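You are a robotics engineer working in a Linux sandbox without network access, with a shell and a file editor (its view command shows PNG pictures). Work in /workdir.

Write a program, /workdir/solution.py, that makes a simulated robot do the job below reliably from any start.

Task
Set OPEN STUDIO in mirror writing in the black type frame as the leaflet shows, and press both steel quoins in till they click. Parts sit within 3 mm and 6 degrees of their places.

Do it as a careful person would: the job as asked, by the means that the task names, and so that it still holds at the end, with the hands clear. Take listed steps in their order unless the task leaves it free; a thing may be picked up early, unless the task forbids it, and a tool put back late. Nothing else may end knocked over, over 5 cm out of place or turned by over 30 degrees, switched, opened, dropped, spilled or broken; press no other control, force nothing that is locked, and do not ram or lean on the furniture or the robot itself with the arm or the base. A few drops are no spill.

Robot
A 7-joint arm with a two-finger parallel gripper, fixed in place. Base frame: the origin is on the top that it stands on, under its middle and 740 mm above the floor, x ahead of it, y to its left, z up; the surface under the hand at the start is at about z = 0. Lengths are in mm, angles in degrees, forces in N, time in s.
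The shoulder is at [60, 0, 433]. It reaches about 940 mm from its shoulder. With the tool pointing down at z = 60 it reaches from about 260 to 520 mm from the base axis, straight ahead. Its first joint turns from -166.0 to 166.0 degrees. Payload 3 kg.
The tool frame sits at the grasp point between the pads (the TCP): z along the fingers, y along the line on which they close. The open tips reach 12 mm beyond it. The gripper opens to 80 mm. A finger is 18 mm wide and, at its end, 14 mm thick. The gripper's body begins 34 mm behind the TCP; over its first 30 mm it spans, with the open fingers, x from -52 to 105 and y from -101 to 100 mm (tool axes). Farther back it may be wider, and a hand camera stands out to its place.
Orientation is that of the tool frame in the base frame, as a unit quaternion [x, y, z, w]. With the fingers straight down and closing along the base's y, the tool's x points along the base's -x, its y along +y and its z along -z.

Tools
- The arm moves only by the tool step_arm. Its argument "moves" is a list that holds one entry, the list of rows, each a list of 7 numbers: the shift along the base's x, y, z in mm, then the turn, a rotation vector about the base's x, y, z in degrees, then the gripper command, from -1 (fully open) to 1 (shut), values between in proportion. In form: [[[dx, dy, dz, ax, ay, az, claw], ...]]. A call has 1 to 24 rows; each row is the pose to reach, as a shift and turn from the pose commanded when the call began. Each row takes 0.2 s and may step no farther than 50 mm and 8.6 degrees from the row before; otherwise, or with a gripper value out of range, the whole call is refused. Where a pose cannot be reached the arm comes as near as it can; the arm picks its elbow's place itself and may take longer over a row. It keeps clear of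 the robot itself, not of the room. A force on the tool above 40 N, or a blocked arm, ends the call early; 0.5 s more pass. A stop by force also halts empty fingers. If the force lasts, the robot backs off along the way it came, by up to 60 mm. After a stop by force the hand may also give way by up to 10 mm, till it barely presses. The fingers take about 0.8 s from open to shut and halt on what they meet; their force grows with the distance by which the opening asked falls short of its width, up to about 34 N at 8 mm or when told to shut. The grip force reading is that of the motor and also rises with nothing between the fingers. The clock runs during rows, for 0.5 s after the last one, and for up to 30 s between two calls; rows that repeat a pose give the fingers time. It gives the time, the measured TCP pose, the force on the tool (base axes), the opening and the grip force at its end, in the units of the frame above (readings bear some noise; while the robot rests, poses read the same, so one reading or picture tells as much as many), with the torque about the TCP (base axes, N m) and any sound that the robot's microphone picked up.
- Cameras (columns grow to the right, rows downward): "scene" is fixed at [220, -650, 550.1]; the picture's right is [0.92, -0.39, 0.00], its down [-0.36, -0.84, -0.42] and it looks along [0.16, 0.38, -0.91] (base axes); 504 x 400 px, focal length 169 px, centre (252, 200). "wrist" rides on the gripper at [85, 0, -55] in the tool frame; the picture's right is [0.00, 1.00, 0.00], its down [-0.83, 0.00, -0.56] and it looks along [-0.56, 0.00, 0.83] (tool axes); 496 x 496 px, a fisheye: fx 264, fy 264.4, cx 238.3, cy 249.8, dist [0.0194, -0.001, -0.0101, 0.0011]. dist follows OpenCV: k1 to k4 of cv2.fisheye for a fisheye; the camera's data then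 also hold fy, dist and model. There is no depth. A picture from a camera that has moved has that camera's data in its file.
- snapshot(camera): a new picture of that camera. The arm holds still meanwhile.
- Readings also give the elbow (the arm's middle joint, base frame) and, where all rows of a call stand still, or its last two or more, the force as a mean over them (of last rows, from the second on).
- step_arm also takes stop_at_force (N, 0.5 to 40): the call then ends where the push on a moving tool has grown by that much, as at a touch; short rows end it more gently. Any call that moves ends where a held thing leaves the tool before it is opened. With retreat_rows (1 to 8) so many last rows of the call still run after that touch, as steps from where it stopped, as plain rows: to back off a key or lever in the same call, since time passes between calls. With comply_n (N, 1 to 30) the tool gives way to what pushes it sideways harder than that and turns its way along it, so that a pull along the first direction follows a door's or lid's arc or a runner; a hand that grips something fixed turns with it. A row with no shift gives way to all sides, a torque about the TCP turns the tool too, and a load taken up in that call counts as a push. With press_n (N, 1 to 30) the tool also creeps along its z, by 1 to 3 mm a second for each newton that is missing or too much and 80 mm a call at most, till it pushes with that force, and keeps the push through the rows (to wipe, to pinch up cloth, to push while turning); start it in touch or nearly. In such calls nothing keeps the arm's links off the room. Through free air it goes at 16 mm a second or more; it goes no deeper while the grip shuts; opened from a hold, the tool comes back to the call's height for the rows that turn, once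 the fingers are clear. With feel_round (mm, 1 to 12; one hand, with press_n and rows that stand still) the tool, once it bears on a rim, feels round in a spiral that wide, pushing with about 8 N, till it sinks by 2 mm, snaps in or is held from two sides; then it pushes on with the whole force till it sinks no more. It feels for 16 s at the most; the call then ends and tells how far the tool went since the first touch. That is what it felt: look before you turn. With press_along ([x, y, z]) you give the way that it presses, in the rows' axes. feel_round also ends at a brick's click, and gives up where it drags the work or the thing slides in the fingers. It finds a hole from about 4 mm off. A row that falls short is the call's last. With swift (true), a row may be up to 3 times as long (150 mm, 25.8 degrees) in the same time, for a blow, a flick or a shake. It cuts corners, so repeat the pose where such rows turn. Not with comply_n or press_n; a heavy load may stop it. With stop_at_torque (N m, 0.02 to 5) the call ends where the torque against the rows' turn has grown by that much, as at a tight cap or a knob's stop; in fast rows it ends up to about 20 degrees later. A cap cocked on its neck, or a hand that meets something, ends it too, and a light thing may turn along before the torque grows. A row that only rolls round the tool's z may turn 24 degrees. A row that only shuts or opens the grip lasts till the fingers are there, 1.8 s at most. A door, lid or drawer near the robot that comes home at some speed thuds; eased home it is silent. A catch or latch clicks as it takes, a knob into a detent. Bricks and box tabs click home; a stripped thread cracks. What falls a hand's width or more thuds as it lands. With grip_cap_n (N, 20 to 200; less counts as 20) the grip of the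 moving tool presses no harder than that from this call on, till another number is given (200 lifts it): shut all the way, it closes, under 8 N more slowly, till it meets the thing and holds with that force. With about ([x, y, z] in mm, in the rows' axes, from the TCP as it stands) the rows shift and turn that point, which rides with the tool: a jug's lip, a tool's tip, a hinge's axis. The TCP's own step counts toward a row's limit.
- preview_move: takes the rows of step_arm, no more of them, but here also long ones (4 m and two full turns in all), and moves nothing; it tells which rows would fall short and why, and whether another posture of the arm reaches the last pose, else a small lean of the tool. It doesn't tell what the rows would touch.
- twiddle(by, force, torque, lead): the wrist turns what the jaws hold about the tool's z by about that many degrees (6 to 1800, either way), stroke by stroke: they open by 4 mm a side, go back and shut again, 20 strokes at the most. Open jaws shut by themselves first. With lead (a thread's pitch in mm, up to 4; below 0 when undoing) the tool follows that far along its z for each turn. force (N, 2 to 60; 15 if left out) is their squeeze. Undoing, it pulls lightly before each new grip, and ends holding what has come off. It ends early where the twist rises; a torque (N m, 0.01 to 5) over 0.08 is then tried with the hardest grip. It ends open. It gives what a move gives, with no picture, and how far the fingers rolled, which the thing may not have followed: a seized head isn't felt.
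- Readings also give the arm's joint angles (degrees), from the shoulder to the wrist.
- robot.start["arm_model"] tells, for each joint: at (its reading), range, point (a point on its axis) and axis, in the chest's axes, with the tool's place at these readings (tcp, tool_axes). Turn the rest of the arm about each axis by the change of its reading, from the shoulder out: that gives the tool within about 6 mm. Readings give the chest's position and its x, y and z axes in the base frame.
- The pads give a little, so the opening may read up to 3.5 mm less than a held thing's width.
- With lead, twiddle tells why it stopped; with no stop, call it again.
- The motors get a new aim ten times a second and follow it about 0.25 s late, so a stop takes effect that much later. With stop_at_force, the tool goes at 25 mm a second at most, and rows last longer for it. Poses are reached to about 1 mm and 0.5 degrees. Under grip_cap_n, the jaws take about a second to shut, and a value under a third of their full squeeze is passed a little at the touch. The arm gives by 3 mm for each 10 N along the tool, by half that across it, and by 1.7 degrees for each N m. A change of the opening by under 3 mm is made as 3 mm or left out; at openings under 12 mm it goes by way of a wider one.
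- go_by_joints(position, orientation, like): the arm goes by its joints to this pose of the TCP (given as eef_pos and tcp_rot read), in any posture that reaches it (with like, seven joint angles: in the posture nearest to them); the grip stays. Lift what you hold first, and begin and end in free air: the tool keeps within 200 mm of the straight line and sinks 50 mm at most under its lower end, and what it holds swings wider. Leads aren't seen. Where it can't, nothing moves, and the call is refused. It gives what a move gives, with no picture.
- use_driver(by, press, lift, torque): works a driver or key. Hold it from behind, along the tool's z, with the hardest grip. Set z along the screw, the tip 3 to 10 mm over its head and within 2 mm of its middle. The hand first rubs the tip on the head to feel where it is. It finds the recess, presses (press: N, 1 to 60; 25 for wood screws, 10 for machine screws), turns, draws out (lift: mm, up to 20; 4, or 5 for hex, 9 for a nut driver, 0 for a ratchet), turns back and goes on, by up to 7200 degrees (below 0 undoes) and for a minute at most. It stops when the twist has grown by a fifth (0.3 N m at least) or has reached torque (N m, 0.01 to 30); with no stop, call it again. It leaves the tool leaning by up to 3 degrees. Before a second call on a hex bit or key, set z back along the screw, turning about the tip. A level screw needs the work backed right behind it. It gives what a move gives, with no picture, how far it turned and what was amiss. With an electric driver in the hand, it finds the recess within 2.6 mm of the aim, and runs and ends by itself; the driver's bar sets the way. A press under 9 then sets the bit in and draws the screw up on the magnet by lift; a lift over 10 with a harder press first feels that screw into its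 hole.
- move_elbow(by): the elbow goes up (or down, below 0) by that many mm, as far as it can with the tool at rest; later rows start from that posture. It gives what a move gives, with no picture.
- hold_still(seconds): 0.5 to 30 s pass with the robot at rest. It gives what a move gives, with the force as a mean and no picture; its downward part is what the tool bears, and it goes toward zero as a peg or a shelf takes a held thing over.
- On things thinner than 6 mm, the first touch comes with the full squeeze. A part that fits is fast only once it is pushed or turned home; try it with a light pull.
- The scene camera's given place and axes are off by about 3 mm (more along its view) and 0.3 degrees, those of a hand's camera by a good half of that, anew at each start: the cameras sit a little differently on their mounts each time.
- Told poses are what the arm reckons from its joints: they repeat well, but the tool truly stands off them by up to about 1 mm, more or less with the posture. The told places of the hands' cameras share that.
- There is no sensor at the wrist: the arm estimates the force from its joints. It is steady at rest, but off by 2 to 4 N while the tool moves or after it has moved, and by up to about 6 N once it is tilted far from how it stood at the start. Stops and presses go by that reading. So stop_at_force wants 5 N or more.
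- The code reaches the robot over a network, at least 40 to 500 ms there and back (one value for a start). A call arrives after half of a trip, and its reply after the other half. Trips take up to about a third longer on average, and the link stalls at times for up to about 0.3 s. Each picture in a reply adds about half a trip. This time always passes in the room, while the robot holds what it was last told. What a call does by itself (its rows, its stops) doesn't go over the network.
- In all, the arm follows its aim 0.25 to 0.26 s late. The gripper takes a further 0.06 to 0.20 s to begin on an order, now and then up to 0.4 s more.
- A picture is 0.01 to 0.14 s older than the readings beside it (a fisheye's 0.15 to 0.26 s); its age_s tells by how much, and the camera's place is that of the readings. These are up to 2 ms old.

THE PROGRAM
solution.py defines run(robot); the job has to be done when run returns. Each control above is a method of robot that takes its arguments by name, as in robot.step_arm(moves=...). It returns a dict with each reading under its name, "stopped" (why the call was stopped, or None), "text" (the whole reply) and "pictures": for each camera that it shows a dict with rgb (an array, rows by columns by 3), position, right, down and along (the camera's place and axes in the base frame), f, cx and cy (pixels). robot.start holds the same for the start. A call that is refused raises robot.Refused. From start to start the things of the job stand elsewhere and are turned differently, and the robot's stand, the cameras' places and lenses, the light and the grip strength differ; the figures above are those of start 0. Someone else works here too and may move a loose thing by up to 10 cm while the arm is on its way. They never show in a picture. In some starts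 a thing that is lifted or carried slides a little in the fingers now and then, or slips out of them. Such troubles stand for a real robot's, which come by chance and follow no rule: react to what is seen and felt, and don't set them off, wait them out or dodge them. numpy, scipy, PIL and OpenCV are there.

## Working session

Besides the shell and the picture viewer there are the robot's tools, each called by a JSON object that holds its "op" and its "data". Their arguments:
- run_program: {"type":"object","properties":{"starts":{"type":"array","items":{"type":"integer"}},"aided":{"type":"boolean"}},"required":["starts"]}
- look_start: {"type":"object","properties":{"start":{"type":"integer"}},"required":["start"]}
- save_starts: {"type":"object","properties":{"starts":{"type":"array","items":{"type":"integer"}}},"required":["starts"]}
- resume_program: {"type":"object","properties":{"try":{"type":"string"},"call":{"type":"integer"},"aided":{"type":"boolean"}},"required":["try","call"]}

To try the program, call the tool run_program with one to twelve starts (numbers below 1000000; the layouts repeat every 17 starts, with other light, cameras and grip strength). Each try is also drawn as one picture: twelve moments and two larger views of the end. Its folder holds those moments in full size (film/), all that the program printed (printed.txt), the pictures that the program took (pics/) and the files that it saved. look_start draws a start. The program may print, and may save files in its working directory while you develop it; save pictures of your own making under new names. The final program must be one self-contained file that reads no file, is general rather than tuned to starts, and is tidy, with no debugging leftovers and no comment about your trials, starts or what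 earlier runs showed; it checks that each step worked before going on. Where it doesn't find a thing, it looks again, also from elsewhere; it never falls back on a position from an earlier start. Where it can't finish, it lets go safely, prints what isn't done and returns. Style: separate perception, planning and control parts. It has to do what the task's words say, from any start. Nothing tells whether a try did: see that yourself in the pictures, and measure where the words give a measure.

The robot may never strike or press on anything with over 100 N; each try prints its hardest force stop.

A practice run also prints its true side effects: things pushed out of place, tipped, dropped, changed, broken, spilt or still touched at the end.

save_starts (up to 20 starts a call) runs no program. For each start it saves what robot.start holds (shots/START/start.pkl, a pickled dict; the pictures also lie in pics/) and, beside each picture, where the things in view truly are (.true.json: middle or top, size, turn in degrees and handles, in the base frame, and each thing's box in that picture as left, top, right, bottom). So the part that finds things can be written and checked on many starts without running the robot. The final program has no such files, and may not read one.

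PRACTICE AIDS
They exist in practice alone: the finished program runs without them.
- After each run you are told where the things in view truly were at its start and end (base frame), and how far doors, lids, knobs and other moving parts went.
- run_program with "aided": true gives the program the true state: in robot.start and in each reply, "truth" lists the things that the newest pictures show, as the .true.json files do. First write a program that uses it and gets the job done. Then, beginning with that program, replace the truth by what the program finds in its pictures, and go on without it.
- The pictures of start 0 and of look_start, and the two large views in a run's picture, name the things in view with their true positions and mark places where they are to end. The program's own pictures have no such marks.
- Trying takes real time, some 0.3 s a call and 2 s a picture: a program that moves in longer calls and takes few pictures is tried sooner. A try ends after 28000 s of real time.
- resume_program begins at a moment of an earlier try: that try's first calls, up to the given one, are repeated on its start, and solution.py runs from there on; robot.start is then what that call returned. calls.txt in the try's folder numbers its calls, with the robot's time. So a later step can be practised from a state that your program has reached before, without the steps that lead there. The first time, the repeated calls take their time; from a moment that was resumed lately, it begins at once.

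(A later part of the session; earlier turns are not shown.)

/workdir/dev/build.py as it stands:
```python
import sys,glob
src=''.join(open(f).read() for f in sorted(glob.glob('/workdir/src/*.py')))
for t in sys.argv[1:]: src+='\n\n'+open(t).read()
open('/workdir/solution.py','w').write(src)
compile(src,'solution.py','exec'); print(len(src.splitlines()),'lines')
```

```bash
cd /workdir && cat src/g_job.py
```

```text
# ======================================================================================
# Control: the job
# ======================================================================================

GUARD = 8.0   # a push that ends a careful move, in N
# Ever firmer presses for a quoin. The last ones go on to the arm's own limit of 40 N.
PRESSES = [dict(step=1.5, stop_at_force=22), dict(step=1.5, stop_at_force=33), dict(step=1.5),
           dict(step=3.5)]
OVERVIEW, SEARCH_HEIGHT = 340.0, 160.0
OVERRUN = 45.0   # how far the arm goes on after a part has left the fingers
STEPS_PER_PLACE, SEARCH_LOOKS = 30, 90


class Job:
    def __init__(self, robot):
        self.robot, self.arm = robot, Arm(robot)
        self.places = lay_out()
        self.bench = None
        self.held = self.hold = self.grip = None   # the part in the hand, and how it is held

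    # ---- getting about ----

    def travel(self, goal, *then, obstacles=None):
        """Go to a pose from which the arm can go on to the poses `then`. Gives False if there
        is no way. A contorted arm is first set right in free air, unless it carries a part."""
        arm, plain = self.arm, in_reach(np.array([goal, *then]), PLANNED).all()
        if arm.contorted() and plain and self.bench and not self.held:
            for low, high in havens(arm.aim, goal, self.bench.obstacles())[:12]:
                if self.go(low):
                    arm.change_posture(high)
                    break
        return self.go(goal, then, obstacles)

    def go(self, goal, then=(), obstacles=None):
        """Take the first free route that the arm can follow. Gives False if there is none."""
        arm = self.arm
        obstacles = obstacles or self.bench.obstacles(without=self.held)
        load = load_boxes(self.held.kind, self.hold) if self.held else Boxes()
        for route in routes(arm.aim, goal, arm.opening, load, obstacles):
            if arm.can_follow([*route, *then]):
                arrived = arm.move(*route, step=25 if self.held else 40)
                self.check_hold()
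                if not arrived:
                    self.rise(20)
                    raise Trouble("the arm did not get through")
                arm.raise_elbow()
                return True
        return False

    def unhook(self):
        """Lead the arm round the mast if that keeps it from swinging to the front."""
        arm = self.arm
        front = polar_pose(70, 440, 400, twist_of(arm.pose))
        if bearing_of(arm.pose) > 90 and not arm.can_follow([front]):
            route = next(filter(arm.can_follow, ways_round_mast(arm.pose)), None)
            if route and not arm.move(*route):
                raise Trouble("the arm did not get round the mast")
            arm.raise_elbow()

    def visit(self, goals, obstacles=None):
        """Go to the first of some poses that can be reached and take a picture there."""
        known = obstacles or self.bench.obstacles(without=self.held)
        free = (goal for goal in goals if clear(goal, FULL_OPENING, known, ROOMY))
        if any(self.travel(goal, obstacles=known) for goal in islice(free, 6)):
            return self.arm.look()
        return None

    def rise(self, height):
        self.arm.move(raised(self.arm.aim, height), step=15)
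        self.check_hold()

    # ---- looking ----

    def survey(self):
        """Find the trays, the leaflet and the frame, calibrate the hand camera, find the parts."""
        self.rise(max(0.0, OVERVIEW - self.arm.pose[2, 3]))
        self.unhook()
        self.bench = next(filter(None, map(self.map_bench, filter(None, self.spot_trays()))), None)
        if not self.bench:
            raise Trouble("the trays, the frame or the leaflet were not found")
        self.calibrate()
        for tray, y in product(self.bench.trays, (40, -110)):
            self.search_at(apply(tray, (0, y, 0)), STOCK)
        for _ in range(8):
            if self.bench.missing():
                self.search_at(self.bench.next_spot(), self.bench.missing())

    def spot_trays(self):
        """Tries at finding the trays: with the scene camera, then looking round with the hand."""
        yield find_trays([View(self.robot.start["pictures"]["scene"])])
        views = []
        for pose in lookouts(self.arm.pose):
            if self.travel(pose, obstacles=STAND.grown(4)):
                views.append(self.arm.look())
                yield find_trays(views)

    def map_bench(self, trays):
        """The trays, the leaflet and the frame as seen from high above them, or None."""
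        middle = between(trays)
        rough = STAND.grown(4) + TABLE + BACKGROUND.at(middle @ make_pose((0, 125, 0)))
        goals = [tool_pose(apply(middle, (0, y, OVERVIEW)), yaw_of(middle) + 90 + turn)
                 for turn, y in product((0, 30, -30, 60, -60), (0, 40))]
        for first in range(0, len(goals), 2):
            view = self.visit(goals[first:], rough)
            if view:
                fitted = [fit_tray(view, tray, STAND) for tray in trays]
                trays = [fit.pose if fit.support > 0.4 else tray
                         for fit, tray in zip(fitted, trays)]
                leaflet, frame = find_leaflet(view, trays), find_frame(view, middle[:3, 3])
                if min(leaflet.support, frame.support) > 0.5:
                    return Bench(trays, leaflet.pose, frame.pose)
        return None

    def look_round(self, point, heights, aside=0.0):
        """Views of a point from up to four sides, with the tool `aside` from it."""
        now = twist_of(self.arm.pose)
        heading = bearing_of(tool_pose(point)) - TWIST_MIDDLE
        twists = sorted((-135, -45, 45, 135),
                        key=lambda twist: (abs(twist - now) > 45, twist * np.sign(now)))
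        views = [self.visit([tool_pose((*point[:2], z), heading - twist) @ make_pose((aside, 0, 0))
                             for z in heights]) for twist in twists]
        return [view for view in views if view]

    def calibrate(self):
        """Look at the frame from four sides to find how the hand camera sits on its mount."""
        arm, bench = self.arm, self.bench
        for heights in ((90, 120, 160), (130, 170)):
            views = self.look_round(bench.frame[:3, 3], heights)
            if len(views) > 1:
                mount, frame, support = calibrate_mount(views, bench.frame)
                if support > 0.5:
                    arm.mount, arm.gain, bench.frame = mount, balance_white(views, frame), frame
                    return
            self.find_frame_again()
        raise Trouble("the hand camera could not be calibrated")

    def find_frame_again(self):
        bench = self.bench
        for height in (240, 300):
            view = self.visit(viewpoints(bench.frame[:3, 3], height, self.arm.pose))
            if view:
                fit = find_frame(view, bench.frame[:3, 3], bench.furniture())
                if fit.support > 0.5:
                    bench.move_frame(fit.pose)
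                    return
        raise Trouble("the frame was lost from sight")

    def inspect_frame(self):
        """A picture from where the hand is, to which the frame's pose is refitted."""
        view = self.arm.look(2.5 if self.held else 0)
        if not self.bench.track_frame(view):
            self.find_frame_again()
            raise Trouble("the frame was not where it had been")
        return view

    def search_at(self, point, kinds, focus=None):
        """Look down on a point for parts of some kinds. Gives the known parts seen there."""
        view = self.visit(viewpoints(point, SEARCH_HEIGHT, self.arm.pose))
        if not view:
            return []
        self.bench.track_trays(view)
        confirmed = self.bench.review(view, focus)
        self.bench.discover(view, kinds)
        return confirmed

    def look_again(self, part):
        """Look at a part from elsewhere, and forget it if it does not show there."""
        bench = self.bench
        if part in bench.parts:
            confirmed = self.search_at(part.pose[:3, 3], bench.missing(), part)
            if part in bench.parts and part not in confirmed:
                bench.forget(part)

    def find(self, kind):
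        """Look for a missing part where it was last seen, then around there, then everywhere."""
        bench, asides = self.bench, [15, 35, -10, 55, 0]
        for attempt in range(SEARCH_LOOKS):
            self.arm.set_opening(FULL_OPENING)
            if attempt % 8 == 0 and attempt // 8 < len(asides):
                for fallen in set(bench.missing()) & set(bench.last_seen):
                    self.rescue(fallen, asides[attempt // 8])
            else:
                self.search_at(bench.next_spot(), bench.missing())
            if kind not in bench.missing():
                return
        raise Missing(f"no {kind} part was found")

    def verify(self, part):
        """See where a part lies now that it has been handled."""
        bench = self.bench
        view = self.inspect_frame() if bench.in_frame(part.pose[:3, 3]) else self.arm.look()
        if part not in bench.review(view, part):
            self.look_again(part)

    # ---- handling parts ----

    def check_hold(self):
        arm, part = self.arm, self.held
        if part and ("left" in (arm.reply["stopped"] or "") or arm.opening < self.grip.width - 5):
            way = (arm.pose - arm.came_from)[:3, 3]
            overrun = unit(way) * min(OVERRUN, np.hypot(*way[:2]))
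            part.pose, self.held = make_pose(-overrun) @ arm.pose @ inverse(self.hold), None
            self.bench.forget(part)
            self.rise(HOVER)
            raise Trouble(f"the {part.kind} part slipped out")

    def approach(self, part, options):
        """Hover over a part, ready for the first grip that `options` gives and the arm can reach,
        and see that the part is still there. Gives that grip, or None if there is none."""
        arm, bench, tried = self.arm, self.bench, None
        for _ in range(4):
            for grip in islice(untried_first(part, options()), 8):
                arm.set_opening(grip.opening)
                if self.travel(grip.above(part.pose, HOVER), grip.at(part.pose)):
                    break
            else:
                return None
            before = part.pose
            if part not in bench.review(arm.look(), part):
                self.look_again(part)
                raise Trouble(f"the {part.kind} part was not where it had been")
            free = can_take(part.kind, part.pose, grip, bench.obstacles(without=part), SNUG)
            if distance(before, part.pose) < 6 and (grip is tried or free and not arm.contorted()):
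                return grip
            tried = grip
        raise Trouble(f"the {part.kind} part could not be approached")

    def take(self, part, options):
        """Pick a part up. Gives False if none of the grips from `options` can be made."""
        grip = self.approach(part, options)
        if grip:
            self.grasp(part, grip)
        return bool(grip)

    def grasp(self, part, grip):
        """Come down on a part, shut the fingers on it and lift it."""
        arm = self.arm
        arm.move(grip.above(part.pose, NEAR), step=10)
        if not arm.move(grip.at(part.pose), step=4, stop_at_force=GUARD):
            arm.move(grip.above(part.pose, HOVER), step=10)
            part.failed += (grip.hold,)
            raise Trouble(f"the fingers met something beside the {part.kind} part")
        arm.set_opening(0)
        if on_its_side(part.kind, arm.opening):
            grip = replace(grip, width=SIZE[NARROW][2])
        widest = grip.opening - 4 if grip.skew else grip.width + 1.5
        if not grip.width - 4 < arm.opening < widest:
            arm.set_opening(grip.opening)
            arm.move(grip.above(part.pose, HOVER), step=10)
            self.bench.forget(part)
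            raise Trouble(f"the grip on the {part.kind} part failed")
        error = (inverse(grip.at(part.pose)) @ arm.pose)[:3, 3]
        self.held, self.grip, self.hold = part, grip, grip.hold @ make_pose(error * (1, 0, 1))
        arm.move(grip.above(part.pose, 1), grip.above(part.pose, CARRY), step=8)
        self.check_hold()

    def rescue(self, kind, aside):
        """Look for a part that may have fallen. If it lies askew, stand it upright on a tray."""
        arm, bench = self.arm, self.bench
        views = self.look_round(bench.last_seen[kind][:3, 3], (85, 110, 140, 180), aside)
        part = bench.locate_fallen(views, kind) if views else None
        if not part:
            return
        bench.parts.append(part)
        if bench.rests(part.pose):
            part.pose = bench.settled(part.pose)
            return
        try:
            for grip in islice(rescuing_grips(bench, part), 8):
                arm.set_opening(grip.opening)
                if self.travel(grip.above(part.pose, HOVER), grip.at(part.pose)):
                    self.grasp(part, grip)
                    self.hold = toppling_hold(kind, grip)
                    self.put_aside()
                    break
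        finally:
            if part in bench.parts and part is not self.held and not bench.rests(part.pose):
                bench.forget(part)

    def turn_over(self):
        """Lay the narrow spacer, held on its side, on a ledge and nudge it off onto its foot."""
        arm, part = self.arm, self.held
        for laid, nudged, landed in islice(nudges(self.bench, part, self.hold), 8):
            if self.travel(raised(laid, CARRY), laid, nudged):
                break
        else:
            self.put_aside()
            raise Trouble("there is no room to turn the narrow spacer over")
        if self.lower(raised(laid, -7)) or arm.pose[2, 3] > laid[2, 3] + 3:
            self.rise(CARRY)
            self.put_aside()
            self.search_at(laid[:3, 3], [])
            self.inspect_frame()
            raise Trouble("the ledge was not where it had been")
        part.pose, self.held = landed, None
        arm.set_opening(NUDGE_OPENING)
        arm.move(laid, nudged, step=1.5, stop_at_force=GUARD)
        self.rise(HOVER)
        self.verify(part)

    def let_go(self):
        """Open the fingers, rise, and see where the part has come to lie."""
        arm, part = self.arm, self.held
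        part.pose, self.held = self.bench.settled(arm.pose @ inverse(self.hold)), None
        arm.set_opening(self.grip.width + RELEASE)
        self.rise(HOVER)
        self.verify(part)

    def put_aside(self, place=None):
        """Put the held part down on a tray, so that it can be taken afresh for a place."""
        arm = self.arm
        poses = resting_poses(self.bench, self.held, self.hold, self.grip.width, place, arm.pose)
        for pose in islice(poses, 6):
            if self.travel(raised(pose @ self.hold, CARRY), pose @ self.hold):
                self.lower(raised(pose @ self.hold, -0.3))
                self.let_go()
                return
        raise Trouble(f"there is no room to put the {self.held.kind} part down")

    def lower(self, pose):
        came = self.arm.move(pose, step=3, stop_at_force=GUARD)
        self.check_hold()
        return came

    def hover_over(self, place):
        """Carry the held part over its place and see how it sits in the fingers. Gives the way
        on which to set it down, or None if the hand has no room."""
        arm, bench, part = self.arm, self.bench, self.held

        def landing(hold, spares):
            return find_landing(bench, bench.obstacles(without=part), place, hold,
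                                usable_setbacks(bench, part, place), spares)

        holds = sorted(holds_at_place(part.kind, self.hold),
                       key=lambda hold: effort(arm.pose, bench.frame @ place.home @ hold))
        for spare, hold in product((PLANNED, TIGHT), holds):
            way = landing(hold, [spare])
            if way and self.travel(raised(way[0], CARRY - NEAR), way[-1]):
                self.hold, part.pose = hold, arm.pose @ inverse(hold)
                fit = fit_held(self.inspect_frame(), part.kind, part.pose, self.grip.closing)
                self.hold = inverse(fit.pose) @ arm.pose
                return landing(self.hold, (PLANNED, SNUG, TIGHT))
        return None

    def land(self, place):
        """Set the held part down in the frame. Gives False if the hand has no room for that."""
        arm, poses = self.arm, self.hover_over(place)
        if not poses:
            return False
        arm.move(poses[0], step=10)
        for before, pose in zip(poses, poses[1:]):
            if pose[2, 3] > before[2, 3] - 0.5:
                arm.move(pose, step=0.7, stop_at_force=6)
            elif not (self.lower(pose) or arm.clicked) and arm.pose[2, 3] > poses[-1][2, 3] + 3:
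                self.rise(poses[0][2, 3] - arm.pose[2, 3])
                place.bumps += 1
                if place.bumps % 2 == 0:
                    return False
                raise Trouble(f"the {self.held.kind} part met something in the frame")
        self.let_go()
        return True

    def push_home(self, part, place):
        """Push a part to its place with the shut fingers. Gives False if they have no room."""
        arm = self.arm
        arm.set_opening(0)
        ways = pushes(self.bench, part, place, misplacement(self.bench, part, place)[0])
        ways.sort(key=lambda way: effort(arm.pose, way[0]) + 25 * lean_of(way[0]))
        for start, end in ways:
            if self.travel(raised(start, NEAR), start, end):
                break
        else:
            return False
        place.pushed += 1
        if arm.move(start, step=4, stop_at_force=GUARD):
            back, begun = unit((start - end)[:3, 3]), arm.pose
            if distance(start, end) < 8 or arm.move(make_pose(3 * back) @ end, step=3,
                                                    stop_at_force=GUARD):
                arm.move(end, step=0.7, stop_at_force=6)
            part.pose = make_pose(-back * max(0.0, distance(begun, arm.pose) - 2)) @ part.pose
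            arm.move(make_pose(2 * back) @ arm.aim)
        self.rise(HOVER)
        self.verify(part)
        return True

    def press_in(self, part, place):
        """Press a quoin down with the shut fingers, harder each time, until it clicks. A
        further try is made with the hand turned another way."""
        arm = self.arm
        arm.set_opening(0)
        for top in islice(presses(self.bench, part, arm.pose), place.pushed, None):
            if self.travel(raised(top, NEAR), raised(top, -10)):
                break
        else:
            raise Trouble("there is no room to press the quoin")
        place.pushed += 1
        way = unit(top[:3, 2] - (0, 0, 1))   # the arm gives most along the tool; this pushes plumb
        arm.move(raised(top, 4), step=4, stop_at_force=GUARD)
        for press in PRESSES:
            if not arm.clicked:
                arm.move(make_pose(24 * way) @ top, **press)
                arm.move(raised(top, 4), step=4)
        self.rise(HOVER)
        self.verify(part)
        if not arm.clicked:
            place.steps += STEPS_PER_PLACE // 3
            raise Trouble("the quoin did not click")

    def make_room(self):
        """Pinch a rail and slide the frame to where the hand has room. Gives False if there is
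        no such place."""
        arm, bench = self.arm, self.bench
        for start, end in islice(slides(bench, self.places), 8):
            arm.set_opening(RAIL_OPENING)
            if self.travel(raised(start, HOVER), start, end):
                break
        else:
            return False
        before = bench.frame
        self.inspect_frame()
        start, end = (bench.frame @ inverse(before) @ pose for pose in (start, end))
        arm.move(raised(start, NEAR), step=10)
        if arm.move(start, step=4, stop_at_force=GUARD):
            arm.set_opening(0)
            if abs(arm.opening - RAIL_WIDTH) < 4:
                pinched = arm.pose
                arm.move(end, step=3, stop_at_force=2 * GUARD)
                bench.move_frame(make_pose((*(arm.pose - pinched)[:2, 3], 0)) @ bench.frame)
            arm.set_opening(RAIL_OPENING)
        self.rise(HOVER)
        self.inspect_frame()
        return True

    # ---- the sequence ----

    def advance(self, place):
        """Take the next step toward filling a place."""
        bench = self.bench
        if self.held:
            if self.held.kind != place.kind:
                self.put_aside()
            elif on_its_side(place.kind, self.grip.width):
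                self.turn_over()
            elif self.grip.closing != setting_axis(place.kind) or not self.land(place):
                self.held.failed += (self.grip.hold,)
                self.put_aside(place)
            return
        if cramped(bench, self.places, bench.frame) and self.make_room():
            return
        part = part_for(bench, place, self.places)
        if part is None or place.kind in bench.missing():
            self.find(place.kind)
        elif place.kind == QUOIN and is_home(bench, part, place):
            self.press_in(part, place)
        elif not (lined_up(bench, part, place) and self.push_home(part, place)):
            place.pushed = 0
            if self.take(part, lambda: direct_grips(bench, part, place, self.arm.pose)):
                return
            if not self.take(part, lambda: fetching_grips(bench, part)):
                self.look_again(part)
                if part in bench.parts:   # it may lie askew, which a closer look will show
                    bench.forget(part)
                raise Trouble(f"the {part.kind} part cannot be reached")
            self.put_aside(place)

    def open_places(self):
        return [place for place in self.places if not is_done(self.bench, place)]

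    def set_forme(self):
        """Fill the places in their order, and look the whole frame over at the end."""
        for _ in range(3):
            while self.open_places():
                place = self.open_places()[0]
                place.steps, self.arm.clicked = place.steps + 1, False
                try:
                    self.advance(place)
                except Missing:
                    raise
                except Trouble as trouble:
                    print(f"Trying again, as {trouble}.")
                place.locked |= self.arm.clicked
                seat(self.bench, place)
                if place.steps > STEPS_PER_PLACE and not is_done(self.bench, place):
                    raise Trouble(f"the {place.kind} part could not be set")
            self.arm.set_opening(FULL_OPENING)
            self.search_at(self.bench.frame[:3, 3], [])
            if not self.open_places():
                return

    def withdraw(self):
        """Put down what the hand still holds and lift it clear."""
        if self.held:
            try:
                self.put_aside()
            except Trouble:
                if self.held:
                    self.lower(raised(self.arm.aim, -self.arm.aim[2, 3]))
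                    self.arm.set_opening(self.grip.width + RELEASE)
                    self.held = None
        self.rise(max(0.0, SEARCH_HEIGHT - self.arm.pose[2, 3]))


def run(robot):
    job = Job(robot)
    try:
        job.survey()
        job.set_forme()
    except (Trouble, robot.Refused) as trouble:
        print(f"Stopped: {trouble}.")
    job.withdraw()
    undone = job.open_places() if job.bench else job.places
    print("Not done: " + ", ".join(place.kind for place in undone) if undone else
          "OPEN STUDIO is set and both quoins have clicked.")
```

```bash
cd /workdir && python3 dev/build.py && rm -rf src_bak9 && cp -r src src_bak9 && python3 -m pyflakes solution.py 2>&1 | head; grep -n -i -E "start [0-9]|trial|debug|todo|open\(|pickle|truth" solution.py | head; ls runs | tail -3; cat /tmp/m.txt | cut -c1-60 | head -40
```

```text
2287 lines
python3.13: No module named pyflakes
051_start119
051_start456
051_start643
0 L0 38s 438 OK
1 L1 39s 456 OK
2 L2 31s 450 OK
3 L3 37s 460 OK
4 L4 35s 467 OK
5 L5 42s 481 OK
6 L6 36s 477 OK quoin did not click x1;
7 L7 39s 480 OK
8 L8 34s 485 OK
9 L9 31s 451 OK
10 L10 35s 471 OK
11 L11 37s 479 OK
12 L12 29s 457 OK
13 L13 36s 481 OK
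14 L14 42s 487 OK
17 L0 36s 453 OK
18 L1 38s 470 OK
19 L2 32s 453 OK
20 L3 33s 473 OK
21 L4 32s 465 OK
22 L5 34s 466 OK
23 L6 36s 471 OK
24 L7 34s 483 OK
25 L8 32s 482 OK
26 L9 32s 437 OK
27 L10 42s 492 OK
28 L11 35s 454 OK
29 L12 29s 452 OK
30 L13 36s 487 OK
31 L14 40s 468 OK
32 L15 35s 452 OK
```

{"op": "run_program", "data": {"starts": [337,338,340,342,344,346,347,348,349,350,352,354]}}

```text
start 337: the program ran to its end; ended at 1014 s after 634 calls; force stops 0; side effects: none; picture: runs/052_start337/film.png
truly, at the start (base frame, mm): type frame middle [98.0, 534.0, 9.0], turned 44.0 degrees; leaf block middle [-25.0, 421.0, 17.0], turned 45.0 degrees; letter o block middle [-81.0, 364.0, 17.0], turned 44.0 degrees; letter p block middle [-6.0, 317.0, 17.0], turned 0.0 degrees; letter e block middle [-81.0, 477.0, 17.0], turned 49.0 degrees; letter n block middle [-138.0, 421.0, 17.0], turned 40.0 degrees; leaf block middle [290.0, 615.0, 17.0], turned 45.0 degrees; letter s block middle [32.0, 364.0, 17.0], turned 49.0 degrees; letter t block middle [-138.0, 308.0, 17.0], turned 41.0 degrees; letter u block middle [423.0, 629.0, 12.0], turned -67.0 degrees; letter d block middle [-194.0, 364.0, 17.0], turned 46.0 degrees; letter i block middle [-81.0, 251.0, 17.0], turned 40.0 degrees; letter o block middle [404.0, 730.0, 17.0], turned 163.0 degrees; narrow spacer bar middle [290.0, 707.0, 13.0], turned 45.0 degrees; wide spacer bar middle [255.0, 742.0, 13.0], turned 45.0 degrees; spring quoin middle [177.0, 742.0, 14.0], turned 45.0 degrees
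truly, at the end (base frame, mm): type frame middle [98.0, 534.0, 9.0], turned 44.0 degrees; leaf block middle [115.0, 616.0, 15.0], turned 44.0 degrees; letter o block middle [95.0, 597.0, 15.0], turned 44.0 degrees; letter p block middle [74.0, 577.0, 15.0], turned 44.0 degrees; letter e block middle [57.0, 561.0, 15.0], turned 44.0 degrees; letter n block middle [37.0, 542.0, 15.0], turned 44.0 degrees; leaf block middle [16.0, 522.0, 15.0], turned 44.0 degrees; letter s block middle [151.0, 575.0, 15.0], turned 44.0 degrees; letter t block middle [132.0, 557.0, 15.0], turned 44.0 degrees; letter u block middle [113.0, 539.0, 15.0], turned 44.0 degrees; letter d block middle [91.0, 518.0, 15.0], turned 44.0 degrees; letter i block middle [75.0, 503.0, 15.0], turned 44.0 degrees; letter o block middle [58.0, 487.0, 15.0], turned -136.0 degrees; narrow spacer bar middle [84.0, 549.0, 11.0], turned 44.0 degrees; wide spacer bar middle [123.0, 508.0, 11.0], turned 44.0 degrees; spring quoin middle [166.0, 520.0, 12.0], turned 43.0 degrees
Trying again, as the narrow spacer part was not where it had been.
Trying again, as the fingers met something beside the narrow spacer part.
Trying again, as the fingers met something beside the narrow spacer part.
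Trying again, as the fingers met something beside the narrow spacer part.
Trying again, as the fingers met something beside the narrow spacer part.
Trying again, as the fingers met something beside the narrow spacer part.
OPEN STUDIO is set and both quoins have clicked.

start 338: the program ran to its end; ended at 957 s after 588 calls; force stops 0; side effects: none; picture: runs/052_start338/film.png
truly, at the start (base frame, mm): type frame middle [330.0, -83.0, 9.0], turned -88.0 degrees; leaf block middle [315.0, 120.0, 17.0], turned -90.0 degrees; letter o block middle [315.0, 200.0, 17.0], turned -91.0 degrees; letter p block middle [242.0, 234.0, 17.0], turned -79.0 degrees; letter e block middle [395.0, 120.0, 17.0], turned -86.0 degrees; letter n block middle [395.0, 200.0, 17.0], turned -95.0 degrees; leaf block middle [230.0, -240.0, 17.0], turned -90.0 degrees; letter s block middle [235.0, 120.0, 17.0], turned -86.0 degrees; letter t block middle [315.0, 280.0, 17.0], turned -94.0 degrees; letter u block middle [149.0, -314.0, 12.0], turned 75.0 degrees; letter d block middle [395.0, 280.0, 17.0], turned -89.0 degrees; letter i block middle [253.0, 184.0, 17.0], turned 131.0 degrees; letter o block middle [252.0, -422.0, 17.0], turned -158.0 degrees; narrow spacer bar middle [295.0, -305.0, 13.0], turned -90.0 degrees; wide spacer bar middle [345.0, -305.0, 13.0], turned -90.0 degrees; spring quoin middle [400.0, -250.0, 14.0], turned -90.0 degrees
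truly, at the end (base frame, mm): type frame middle [330.0, -83.0, 9.0], turned -88.0 degrees; leaf block middle [380.0, -150.0, 15.0], turned -88.0 degrees; letter o block middle [379.0, -123.0, 15.0], turned -88.0 degrees; letter p block middle [378.0, -94.0, 15.0], turned -88.0 degrees; letter e block middle [377.0, -70.0, 15.0], turned -88.0 degrees; letter n block middle [376.0, -42.0, 15.0], turned -88.0 degrees; leaf block middle [375.0, -14.0, 15.0], turned -88.0 degrees; letter s block middle [326.0, -150.0, 15.0], turned -88.0 degrees; letter t block middle [325.0, -124.0, 15.0], turned -88.0 degrees; letter u block middle [324.0, -98.0, 15.0], turned -88.0 degrees; letter d block middle [323.0, -68.0, 15.0], turned -88.0 degrees; letter i block middle [322.0, -46.0, 15.0], turned 92.0 degrees; letter o block middle [321.0, -22.0, 15.0], turned -88.0 degrees; narrow spacer bar middle [351.0, -83.0, 11.0], turned -88.0 degrees; wide spacer bar middle [295.0, -84.0, 11.0], turned -88.0 degrees; spring quoin middle [275.0, -124.0, 12.0], turned -88.0 degrees
Trying again, as the leaf part was not where it had been.
Trying again, as the O part slipped out.
OPEN STUDIO is set and both quoins have clicked.

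start 340: the program ran to its end; ended at 807 s after 521 calls; force stops 0; side effects: none; picture: runs/052_start340/film.png
truly, at the start (base frame, mm): type frame middle [311.0, -456.0, 9.0], turned -89.0 degrees; leaf block middle [321.0, -280.0, 17.0], turned -90.0 degrees; letter o block middle [321.0, -200.0, 17.0], turned -91.0 degrees; letter p block middle [241.0, -201.0, 17.0], turned -94.0 degrees; letter e block middle [401.0, -280.0, 17.0], turned -86.0 degrees; letter n block middle [401.0, -200.0, 17.0], turned -95.0 degrees; leaf block middle [230.0, -640.0, 17.0], turned -90.0 degrees; letter s block middle [241.0, -281.0, 17.0], turned -86.0 degrees; letter t block middle [321.0, -120.0, 17.0], turned -94.0 degrees; letter u block middle [105.0, -710.0, 12.0], turned 114.0 degrees; letter d block middle [401.0, -120.0, 17.0], turned -89.0 degrees; letter i block middle [165.0, -210.0, 12.0], turned 157.0 degrees; letter o block middle [230.0, -760.0, 17.0], turned -91.0 degrees; narrow spacer bar middle [295.0, -705.0, 13.0], turned -90.0 degrees; wide spacer bar middle [345.0, -705.0, 13.0], turned -90.0 degrees; spring quoin middle [400.0, -650.0, 14.0], turned -90.0 degrees
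truly, at the end (base frame, mm): type frame middle [311.0, -456.0, 9.0], turned -89.0 degrees; leaf block middle [360.0, -524.0, 15.0], turned -89.0 degrees; letter o block middle [360.0, -497.0, 15.0], turned -89.0 degrees; letter p block middle [359.0, -468.0, 15.0], turned -89.0 degrees; letter e block middle [359.0, -445.0, 15.0], turned -89.0 degrees; letter n block middle [358.0, -417.0, 15.0], turned -89.0 degrees; leaf block middle [358.0, -388.0, 15.0], turned -89.0 degrees; letter s block middle [306.0, -523.0, 15.0], turned -89.0 degrees; letter t block middle [306.0, -497.0, 15.0], turned -89.0 degrees; letter u block middle [305.0, -470.0, 15.0], turned -89.0 degrees; letter d block middle [305.0, -441.0, 15.0], turned -89.0 degrees; letter i block middle [304.0, -418.0, 15.0], turned -89.0 degrees; letter o block middle [304.0, -395.0, 15.0], turned -89.0 degrees; narrow spacer bar middle [332.0, -456.0, 11.0], turned -89.0 degrees; wide spacer bar middle [276.0, -457.0, 11.0], turned -89.0 degrees; spring quoin middle [255.0, -496.0, 12.0], turned -90.0 degrees
OPEN STUDIO is set and both quoins have clicked.

start 342: the program ran to its end; ended at 810 s after 533 calls; force stops 0; side effects: none; picture: runs/052_start342/film.png
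truly, at the start (base frame, mm): type frame middle [449.0, 274.0, 9.0], turned 97.0 degrees; leaf block middle [289.0, 322.0, 17.0], turned -3.0 degrees; letter o block middle [209.0, 326.0, 17.0], turned -4.0 degrees; letter p block middle [206.0, 246.0, 17.0], turned -6.0 degrees; letter e block middle [292.0, 402.0, 17.0], turned 1.0 degrees; letter n block middle [212.0, 406.0, 17.0], turned -7.0 degrees; leaf block middle [640.0, 221.0, 17.0], turned 2.0 degrees; letter s block middle [286.0, 243.0, 17.0], turned 2.0 degrees; letter t block middle [129.0, 329.0, 17.0], turned -7.0 degrees; letter u block middle [813.0, 248.0, 17.0], turned 43.0 degrees; letter d block middle [133.0, 409.0, 17.0], turned -1.0 degrees; letter i block middle [148.0, 260.0, 17.0], turned 144.0 degrees; letter o block middle [725.0, 127.0, 12.0], turned 70.0 degrees; narrow spacer bar middle [703.0, 288.0, 13.0], turned 2.0 degrees; wide spacer bar middle [701.0, 338.0, 13.0], turned 2.0 degrees; spring quoin middle [644.0, 391.0, 14.0], turned 2.0 degrees
truly, at the end (base frame, mm): type frame middle [449.0, 275.0, 9.0], turned 97.0 degrees; leaf block middle [393.0, 337.0, 15.0], turned -83.0 degrees; letter o block middle [396.0, 310.0, 15.0], turned -83.0 degrees; letter p block middle [400.0, 281.0, 15.0], turned 97.0 degrees; letter e block middle [403.0, 258.0, 15.0], turned 97.0 degrees; letter n block middle [406.0, 231.0, 15.0], turned 97.0 degrees; leaf block middle [409.0, 202.0, 15.0], turned 97.0 degrees; letter s block middle [447.0, 341.0, 15.0], turned 97.0 degrees; letter t block middle [450.0, 316.0, 15.0], turned 97.0 degrees; letter u block middle [453.0, 289.0, 15.0], turned 97.0 degrees; letter d block middle [457.0, 260.0, 15.0], turned 97.0 degrees;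 letter i block middle [459.0, 237.0, 15.0], turned 97.0 degrees; letter o block middle [462.0, 214.0, 15.0], turned 97.0 degrees; narrow spacer bar middle [428.0, 272.0, 11.0], turned 97.0 degrees; wide spacer bar middle [484.0, 279.0, 11.0], turned -83.0 degrees; spring quoin middle [500.0, 320.0, 12.0], turned -83.0 degrees
OPEN STUDIO is set and both quoins have clicked.

start 344: the program ran to its end; ended at 920 s after 550 calls; force stops 0; side effects: none; picture: runs/052_start344/film.png
truly, at the start (base frame, mm): type frame middle [338.0, -458.0, 9.0], turned 166.0 degrees; leaf block middle [315.0, -280.0, 17.0], turned -90.0 degrees; letter o block middle [315.0, -200.0, 17.0], turned -91.0 degrees; letter p block middle [235.0, -200.0, 17.0], turned -94.0 degrees; letter e block middle [395.0, -280.0, 17.0], turned -86.0 degrees; letter n block middle [395.0, -200.0, 17.0], turned -95.0 degrees; leaf block middle [230.0, -640.0, 17.0], turned -90.0 degrees; letter s block middle [235.0, -280.0, 17.0], turned -86.0 degrees; letter t block middle [315.0, -120.0, 17.0], turned -94.0 degrees; letter u block middle [221.0, -741.0, 17.0], turned 82.0 degrees; letter d block middle [395.0, -120.0, 17.0], turned -89.0 degrees; letter i block middle [224.0, -151.0, 17.0], turned 178.0 degrees; letter o block middle [69.0, -723.0, 12.0], turned 174.0 degrees; narrow spacer bar middle [295.0, -705.0, 13.0], turned -90.0 degrees; wide spacer bar middle [345.0, -705.0, 13.0], turned -90.0 degrees; spring quoin middle [400.0, -650.0, 14.0], turned -90.0 degrees
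truly, at the end (base frame, mm): type frame middle [338.0, -458.0, 9.0], turned 165.0 degrees; leaf block middle [260.0, -487.0, 15.0], turned 165.0 degrees; letter o block middle [286.0, -494.0, 15.0], turned 165.0 degrees; letter p block middle [314.0, -502.0, 15.0], turned 165.0 degrees; letter e block middle [337.0, -508.0, 15.0], turned 165.0 degrees; letter n block middle [363.0, -515.0, 15.0], turned 165.0 degrees; leaf block middle [391.0, -522.0, 15.0], turned -15.0 degrees; letter s block middle [276.0, -436.0, 15.0], turned 165.0 degrees; letter t block middle [301.0, -442.0, 15.0], turned 165.0 degrees; letter u block middle [326.0, -449.0, 15.0], turned 165.0 degrees; letter d block middle [355.0, -457.0, 15.0], turned 165.0 degrees; letter i block middle [377.0, -462.0, 15.0], turned 165.0 degrees; letter o block middle [399.0, -468.0, 15.0], turned 165.0 degrees; narrow spacer bar middle [332.0, -478.0, 11.0], turned -15.0 degrees; wide spacer bar middle [347.0, -424.0, 11.0], turned -15.0 degrees; spring quoin middle [315.0, -394.0, 12.0], turned -15.0 degrees
Trying again, as the D part was not where it had been.
OPEN STUDIO is set and both quoins have clicked.

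start 346: the program ran to its end; ended at 983 s after 618 calls; force stops 0; side effects: none; picture: runs/052_start346/film.png
truly, at the start (base frame, mm): type frame middle [473.0, 308.0, 9.0], turned -79.0 degrees; leaf block middle [289.0, 330.0, 17.0], turned 3.0 degrees; letter o block middle [209.0, 325.0, 17.0], turned 2.0 degrees; letter p block middle [178.0, 265.0, 17.0], turned -15.0 degrees; letter e block middle [285.0, 409.0, 17.0], turned 7.0 degrees; letter n block middle [205.0, 405.0, 17.0], turned -2.0 degrees; leaf block middle [640.0, 230.0, 17.0], turned 0.0 degrees; letter s block middle [293.0, 250.0, 17.0], turned 7.0 degrees; letter t block middle [129.0, 321.0, 17.0], turned -1.0 degrees; letter u block middle [700.0, 230.0, 17.0], turned 1.0 degrees; letter d block middle [125.0, 401.0, 17.0], turned 4.0 degrees; letter i block middle [108.0, 233.0, 17.0], turned -81.0 degrees; letter o block middle [728.0, 120.0, 12.0], turned 72.0 degrees; narrow spacer bar middle [705.0, 295.0, 13.0], turned 0.0 degrees; wide spacer bar middle [705.0, 345.0, 13.0], turned 0.0 degrees; spring quoin middle [650.0, 400.0, 14.0], turned 0.0 degrees
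truly, at the end (base frame, mm): type frame middle [472.0, 310.0, 9.0], turned -80.0 degrees; leaf block middle [531.0, 251.0, 15.0], turned -80.0 degrees; letter o block middle [527.0, 278.0, 15.0], turned -80.0 degrees; letter p block middle [521.0, 306.0, 15.0], turned -80.0 degrees; letter e block middle [517.0, 329.0, 15.0], turned -80.0 degrees; letter n block middle [512.0, 356.0, 15.0], turned -80.0 degrees; leaf block middle [507.0, 384.0, 15.0], turned 100.0 degrees; letter s block middle [478.0, 244.0, 15.0], turned -80.0 degrees; letter t block middle [473.0, 269.0, 15.0], turned -80.0 degrees; letter u block middle [468.0, 295.0, 15.0], turned -80.0 degrees; letter d block middle [463.0, 324.0, 15.0], turned -80.0 degrees; letter i block middle [459.0, 346.0, 15.0], turned -80.0 degrees; letter o block middle [455.0, 369.0, 15.0], turned 100.0 degrees; narrow spacer bar middle [493.0, 313.0, 11.0], turned 100.0 degrees; wide spacer bar middle [437.0, 303.0, 11.0], turned 100.0 degrees; spring quoin middle [423.0, 261.0, 12.0], turned -80.0 degrees
Trying again, as the E part slipped out.
Trying again, as the leaf part met something in the frame.
Trying again, as the I part was not where it had been.
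Trying again, as the I part was not where it had been.
Trying again, as the quoin part met something in the frame.
OPEN STUDIO is set and both quoins have clicked.

start 347: the program ran to its end; ended at 830 s after 537 calls; force stops 0; side effects: none; picture: runs/052_start347/film.png
truly, at the start (base frame, mm): type frame middle [462.0, 342.0, 9.0], turned 0.0 degrees; leaf block middle [280.0, 315.0, 17.0], turned 0.0 degrees; letter o block middle [200.0, 315.0, 17.0], turned -1.0 degrees; letter p block middle [228.0, 251.0, 17.0], turned 40.0 degrees; letter e block middle [280.0, 395.0, 17.0], turned 4.0 degrees; letter n block middle [200.0, 395.0, 17.0], turned -5.0 degrees; leaf block middle [640.0, 230.0, 17.0], turned 0.0 degrees; letter s block middle [280.0, 235.0, 17.0], turned 4.0 degrees; letter t block middle [120.0, 315.0, 17.0], turned -4.0 degrees; letter u block middle [700.0, 230.0, 17.0], turned 1.0 degrees; letter d block middle [120.0, 395.0, 17.0], turned 1.0 degrees; letter i block middle [120.0, 235.0, 17.0], turned -5.0 degrees; letter o block middle [747.0, 134.0, 12.0], turned 112.0 degrees; narrow spacer bar middle [705.0, 295.0, 13.0], turned 0.0 degrees; wide spacer bar middle [705.0, 345.0, 13.0], turned 0.0 degrees; spring quoin middle [650.0, 400.0, 14.0], turned 0.0 degrees
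truly, at the end (base frame, mm): type frame middle [462.0, 343.0, 9.0], turned 1.0 degrees; leaf block middle [530.0, 392.0, 15.0], turned 1.0 degrees; letter o block middle [503.0, 391.0, 15.0], turned 1.0 degrees; letter p block middle [474.0, 391.0, 15.0], turned 1.0 degrees; letter e block middle [450.0, 391.0, 15.0], turned 1.0 degrees; letter n block middle [423.0, 391.0, 15.0], turned 1.0 degrees; leaf block middle [394.0, 390.0, 15.0], turned 1.0 degrees; letter s block middle [528.0, 338.0, 15.0], turned 1.0 degrees; letter t block middle [502.0, 337.0, 15.0], turned 1.0 degrees; letter u block middle [476.0, 337.0, 15.0], turned 1.0 degrees; letter d block middle [446.0, 337.0, 15.0], turned 1.0 degrees; letter i block middle [424.0, 337.0, 15.0], turned 1.0 degrees; letter o block middle [399.0, 336.0, 15.0], turned -179.0 degrees; narrow spacer bar middle [462.0, 364.0, 11.0], turned 1.0 degrees; wide spacer bar middle [462.0, 308.0, 11.0], turned 0.0 degrees; spring quoin middle [501.0, 287.0, 12.0], turned 0.0 degrees
Trying again, as the N part was not where it had been.
OPEN STUDIO is set and both quoins have clicked.

start 348: the program ran to its end; ended at 1030 s after 620 calls; force stops 0; side effects: none; picture: runs/052_start348/film.png
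truly, at the start (base frame, mm): type frame middle [333.0, -152.0, 9.0], turned -87.0 degrees; leaf block middle [316.0, 12.0, 17.0], turned -94.0 degrees; letter o block middle [322.0, 92.0, 17.0], turned -95.0 degrees; letter p block middle [231.0, 120.0, 17.0], turned 75.0 degrees; letter e block middle [396.0, 6.0, 17.0], turned -90.0 degrees; letter n block middle [402.0, 86.0, 17.0], turned -99.0 degrees; leaf block middle [230.0, -340.0, 17.0], turned -90.0 degrees; letter s block middle [237.0, 17.0, 17.0], turned -90.0 degrees; letter t block middle [328.0, 171.0, 17.0], turned -98.0 degrees; letter u block middle [104.0, -406.0, 12.0], turned -141.0 degrees; letter d block middle [408.0, 166.0, 17.0], turned -93.0 degrees; letter i block middle [271.0, 178.0, 17.0], turned -87.0 degrees; letter o block middle [254.0, -523.0, 17.0], turned -51.0 degrees; narrow spacer bar middle [295.0, -405.0, 13.0], turned -90.0 degrees; wide spacer bar middle [345.0, -405.0, 13.0], turned -90.0 degrees; spring quoin middle [400.0, -350.0, 14.0], turned -90.0 degrees
truly, at the end (base frame, mm): type frame middle [333.0, -152.0, 9.0], turned -87.0 degrees; leaf block middle [385.0, -218.0, 15.0], turned -87.0 degrees; letter o block middle [383.0, -191.0, 15.0], turned -87.0 degrees; letter p block middle [382.0, -162.0, 15.0], turned -87.0 degrees; letter e block middle [381.0, -139.0, 15.0], turned -87.0 degrees; letter n block middle [379.0, -111.0, 15.0], turned -87.0 degrees; leaf block middle [378.0, -83.0, 15.0], turned -87.0 degrees; letter s block middle [331.0, -219.0, 15.0], turned -87.0 degrees; letter t block middle [329.0, -193.0, 15.0], turned -87.0 degrees; letter u block middle [328.0, -167.0, 15.0], turned -87.0 degrees; letter d block middle [326.0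, -137.0, 15.0], turned -87.0 degrees; letter i block middle [325.0, -114.0, 15.0], turned -87.0 degrees; letter o block middle [324.0, -91.0, 15.0], turned -87.0 degrees; narrow spacer bar middle [354.0, -151.0, 11.0], turned -87.0 degrees; wide spacer bar middle [298.0, -155.0, 11.0], turned -87.0 degrees; spring quoin middle [279.0, -194.0, 12.0], turned -87.0 degrees
Trying again, as the S part slipped out.
Trying again, as the O part was not where it had been.
OPEN STUDIO is set and both quoins have clicked.

start 349: the program ran to its end; ended at 932 s after 567 calls; force stops 0; side effects: none; picture: runs/052_start349/film.png
truly, at the start (base frame, mm): type frame middle [451.0, -36.0, 9.0], turned 49.0 degrees; leaf block middle [350.0, 96.0, 17.0], turned -45.0 degrees; letter o block middle [293.0, 152.0, 17.0], turned -46.0 degrees; letter p block middle [244.0, 83.0, 17.0], turned 176.0 degrees; letter e block middle [407.0, 152.0, 17.0], turned -41.0 degrees; letter n block middle [350.0, 209.0, 17.0], turned -50.0 degrees; leaf block middle [545.0, -219.0, 17.0], turned -45.0 degrees; letter s block middle [293.0, 39.0, 17.0], turned -41.0 degrees; letter t block middle [237.0, 209.0, 17.0], turned -49.0 degrees; letter u block middle [526.0, -339.0, 12.0], turned 21.0 degrees; letter d block middle [293.0, 265.0, 17.0], turned -44.0 degrees; letter i block middle [211.0, 140.0, 17.0], turned 26.0 degrees; letter o block middle [660.0, -307.0, 17.0], turned -97.0 degrees; narrow spacer bar middle [636.0, -219.0, 13.0], turned -45.0 degrees; wide spacer bar middle [672.0, -184.0, 13.0], turned -45.0 degrees; spring quoin middle [672.0, -106.0, 14.0], turned -45.0 degrees
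truly, at the end (base frame, mm): type frame middle [451.0, -36.0, 9.0], turned 49.0 degrees; leaf block middle [460.0, 47.0, 15.0], turned -131.0 degrees; letter o block middle [442.0, 27.0, 15.0], turned -131.0 degrees; letter p block middle [423.0, 5.0, 15.0], turned 49.0 degrees; letter e block middle [407.0, -13.0, 15.0], turned 49.0 degrees; letter n block middle [389.0, -34.0, 15.0], turned 49.0 degrees; leaf block middle [371.0, -56.0, 15.0], turned 49.0 degrees; letter s block middle [499.0, 10.0, 15.0], turned 49.0 degrees; letter t block middle [482.0, -9.0, 15.0], turned 49.0 degrees; letter u block middle [465.0, -29.0, 15.0], turned 49.0 degrees; letter d block middle [445.0, -52.0, 15.0], turned 49.0 degrees; letter i block middle [431.0, -69.0, 15.0], turned -131.0 degrees; letter o block middle [415.0, -86.0, 15.0], turned -131.0 degrees; narrow spacer bar middle [435.0, -22.0, 11.0], turned 49.0 degrees; wide spacer bar middle [478.0, -59.0, 11.0], turned 49.0 degrees; spring quoin middle [519.0, -44.0, 12.0], turned 49.0 degrees
Trying again, as the leaf part slipped out.
Trying again, as the O part was not where it had been.
Trying again, as the quoin part slipped out.
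OPEN STUDIO is set and both quoins have clicked.

start 350: the program ran to its end; ended at 845 s after 547 calls; force stops 0; side effects: none; picture: runs/052_start350/film.png
truly, at the start (base frame, mm): type frame middle [468.0, 340.0, 9.0], turned 161.0 degrees; leaf block middle [280.0, 315.0, 17.0], turned 0.0 degrees; letter o block middle [200.0, 315.0, 17.0], turned -1.0 degrees; letter p block middle [229.0, 230.0, 17.0], turned 170.0 degrees; letter e block middle [280.0, 395.0, 17.0], turned 4.0 degrees; letter n block middle [200.0, 395.0, 17.0], turned -5.0 degrees; leaf block middle [640.0, 230.0, 17.0], turned 0.0 degrees; letter s block middle [280.0, 235.0, 17.0], turned 4.0 degrees; letter t block middle [120.0, 315.0, 17.0], turned -4.0 degrees; letter u block middle [700.0, 230.0, 17.0], turned 1.0 degrees; letter d block middle [120.0, 395.0, 17.0], turned 1.0 degrees; letter i block middle [175.0, 228.0, 17.0], turned -11.0 degrees; letter o block middle [786.0, 247.0, 17.0], turned 176.0 degrees; narrow spacer bar middle [705.0, 295.0, 13.0], turned 0.0 degrees; wide spacer bar middle [705.0, 345.0, 13.0], turned 0.0 degrees; spring quoin middle [650.0, 400.0, 14.0], turned 0.0 degrees
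truly, at the end (base frame, mm): type frame middle [468.0, 340.0, 9.0], turned 161.0 degrees; leaf block middle [387.0, 316.0, 15.0], turned -19.0 degrees; letter o block middle [413.0, 308.0, 15.0], turned -19.0 degrees; letter p block middle [441.0, 298.0, 15.0], turned 161.0 degrees; letter e block middle [463.0, 291.0, 15.0], turned 161.0 degrees; letter n block middle [489.0, 282.0, 15.0], turned 161.0 degrees; leaf block middle [518.0, 272.0, 15.0], turned -19.0 degrees; letter s block middle [407.0, 367.0, 15.0], turned 161.0 degrees; letter t block middle [431.0, 358.0, 15.0], turned 161.0 degrees; letter u block middle [457.0, 350.0, 15.0], turned 161.0 degrees; letter d block middle [485.0, 340.0, 15.0], turned 161.0 degrees; letter i block middle [506.0, 333.0, 15.0], turned -19.0 degrees; letter o block middle [528.0, 326.0, 15.0], turned 161.0 degrees; narrow spacer bar middle [462.0, 320.0, 11.0], turned -19.0 degrees; wide spacer bar middle [479.0, 373.0, 11.0], turned -19.0 degrees; spring quoin middle [449.0, 406.0, 12.0], turned -19.0 degrees
OPEN STUDIO is set and both quoins have clicked.

start 352: the program ran to its end; ended at 907 s after 522 calls; force stops 0; side effects: none; picture: runs/052_start352/film.png
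truly, at the start (base frame, mm): type frame middle [458.0, -45.0, 9.0], turned 35.0 degrees; leaf block middle [357.0, 93.0, 17.0], turned -49.0 degrees; letter o block middle [304.0, 153.0, 17.0], turned -50.0 degrees; letter p block middle [255.0, 77.0, 17.0], turned -74.0 degrees; letter e block middle [417.0, 145.0, 17.0], turned -45.0 degrees; letter n block middle [364.0, 205.0, 17.0], turned -54.0 degrees; leaf block middle [530.0, -220.0, 17.0], turned -48.0 degrees; letter s block middle [297.0, 40.0, 17.0], turned -45.0 degrees; letter t block middle [251.0, 213.0, 17.0], turned -53.0 degrees; letter u block middle [554.0, -370.0, 12.0], turned -125.0 degrees; letter d block middle [311.0, 266.0, 17.0], turned -48.0 degrees; letter i block middle [200.0, 169.0, 17.0], turned -77.0 degrees; letter o block middle [639.0, -340.0, 17.0], turned -132.0 degrees; narrow spacer bar middle [622.0, -225.0, 13.0], turned -48.0 degrees; wide spacer bar middle [660.0, -192.0, 13.0], turned -48.0 degrees; spring quoin middle [664.0, -114.0, 14.0], turned -48.0 degrees
truly, at the end (base frame, mm): type frame middle [458.0, -45.0, 9.0], turned 35.0 degrees; leaf block middle [487.0, 34.0, 15.0], turned -145.0 degrees; letter o block middle [464.0, 18.0, 15.0], turned -145.0 degrees; letter p block middle [440.0, 2.0, 15.0], turned 35.0 degrees; letter e block middle [421.0, -12.0, 15.0], turned 35.0 degrees; letter n block middle [398.0, -28.0, 15.0], turned 35.0 degrees; leaf block middle [374.0, -44.0, 15.0], turned 35.0 degrees; letter s block middle [516.0, -12.0, 15.0], turned 35.0 degrees; letter t block middle [494.0, -27.0, 15.0], turned 35.0 degrees; letter u block middle [473.0, -42.0, 15.0], turned 35.0 degrees; letter d block middle [448.0, -59.0, 15.0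], turned 35.0 degrees; letter i block middle [430.0, -72.0, 15.0], turned -145.0 degrees; letter o block middle [411.0, -85.0, 15.0], turned -145.0 degrees; narrow spacer bar middle [446.0, -27.0, 11.0], turned 35.0 degrees; wide spacer bar middle [477.0, -74.0, 11.0], turned 35.0 degrees; spring quoin middle [522.0, -69.0, 12.0], turned 35.0 degrees
Trying again, as the N part met something in the frame.
OPEN STUDIO is set and both quoins have clicked.

start 354: the program ran to its end; ended at 828 s after 560 calls; force stops 0; side effects: none; picture: runs/052_start354/film.png
truly, at the start (base frame, mm): type frame middle [99.0, 534.0, 9.0], turned 44.0 degrees; leaf block middle [-25.0, 421.0, 17.0], turned 45.0 degrees; letter o block middle [-81.0, 364.0, 17.0], turned 44.0 degrees; letter p block middle [-6.0, 317.0, 17.0], turned 0.0 degrees; letter e block middle [-81.0, 477.0, 17.0], turned 49.0 degrees; letter n block middle [-138.0, 421.0, 17.0], turned 40.0 degrees; leaf block middle [290.0, 615.0, 17.0], turned 45.0 degrees; letter s block middle [32.0, 364.0, 17.0], turned 49.0 degrees; letter t block middle [-138.0, 308.0, 17.0], turned 41.0 degrees; letter u block middle [423.0, 629.0, 12.0], turned -67.0 degrees; letter d block middle [-194.0, 364.0, 17.0], turned 46.0 degrees; letter i block middle [-81.0, 251.0, 17.0], turned 40.0 degrees; letter o block middle [404.0, 730.0, 17.0], turned 163.0 degrees; narrow spacer bar middle [290.0, 707.0, 13.0], turned 45.0 degrees; wide spacer bar middle [255.0, 742.0, 13.0], turned 45.0 degrees; spring quoin middle [177.0, 742.0, 14.0], turned 45.0 degrees
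truly, at the end (base frame, mm): type frame middle [98.0, 534.0, 9.0], turned 44.0 degrees; leaf block middle [114.0, 616.0, 15.0], turned 44.0 degrees; letter o block middle [95.0, 597.0, 15.0], turned 44.0 degrees; letter p block middle [74.0, 577.0, 15.0], turned 44.0 degrees; letter e block middle [57.0, 561.0, 15.0], turned 44.0 degrees; letter n block middle [37.0, 542.0, 15.0], turned 44.0 degrees; leaf block middle [16.0, 522.0, 15.0], turned 44.0 degrees; letter s block middle [150.0, 576.0, 15.0], turned 44.0 degrees; letter t block middle [131.0, 558.0, 15.0], turned 44.0 degrees; letter u block middle [112.0, 539.0, 15.0], turned 44.0 degrees; letter d block middle [91.0, 519.0, 15.0], turned 44.0 degrees; letter i block middle [75.0, 503.0, 15.0], turned 44.0 degrees; letter o block middle [58.0, 487.0, 15.0], turned -136.0 degrees; narrow spacer bar middle [83.0, 549.0, 11.0], turned 44.0 degrees; wide spacer bar middle [123.0, 509.0, 11.0], turned 44.0 degrees; spring quoin middle [165.0, 520.0, 12.0], turned 44.0 degrees
OPEN STUDIO is set and both quoins have clicked.
```

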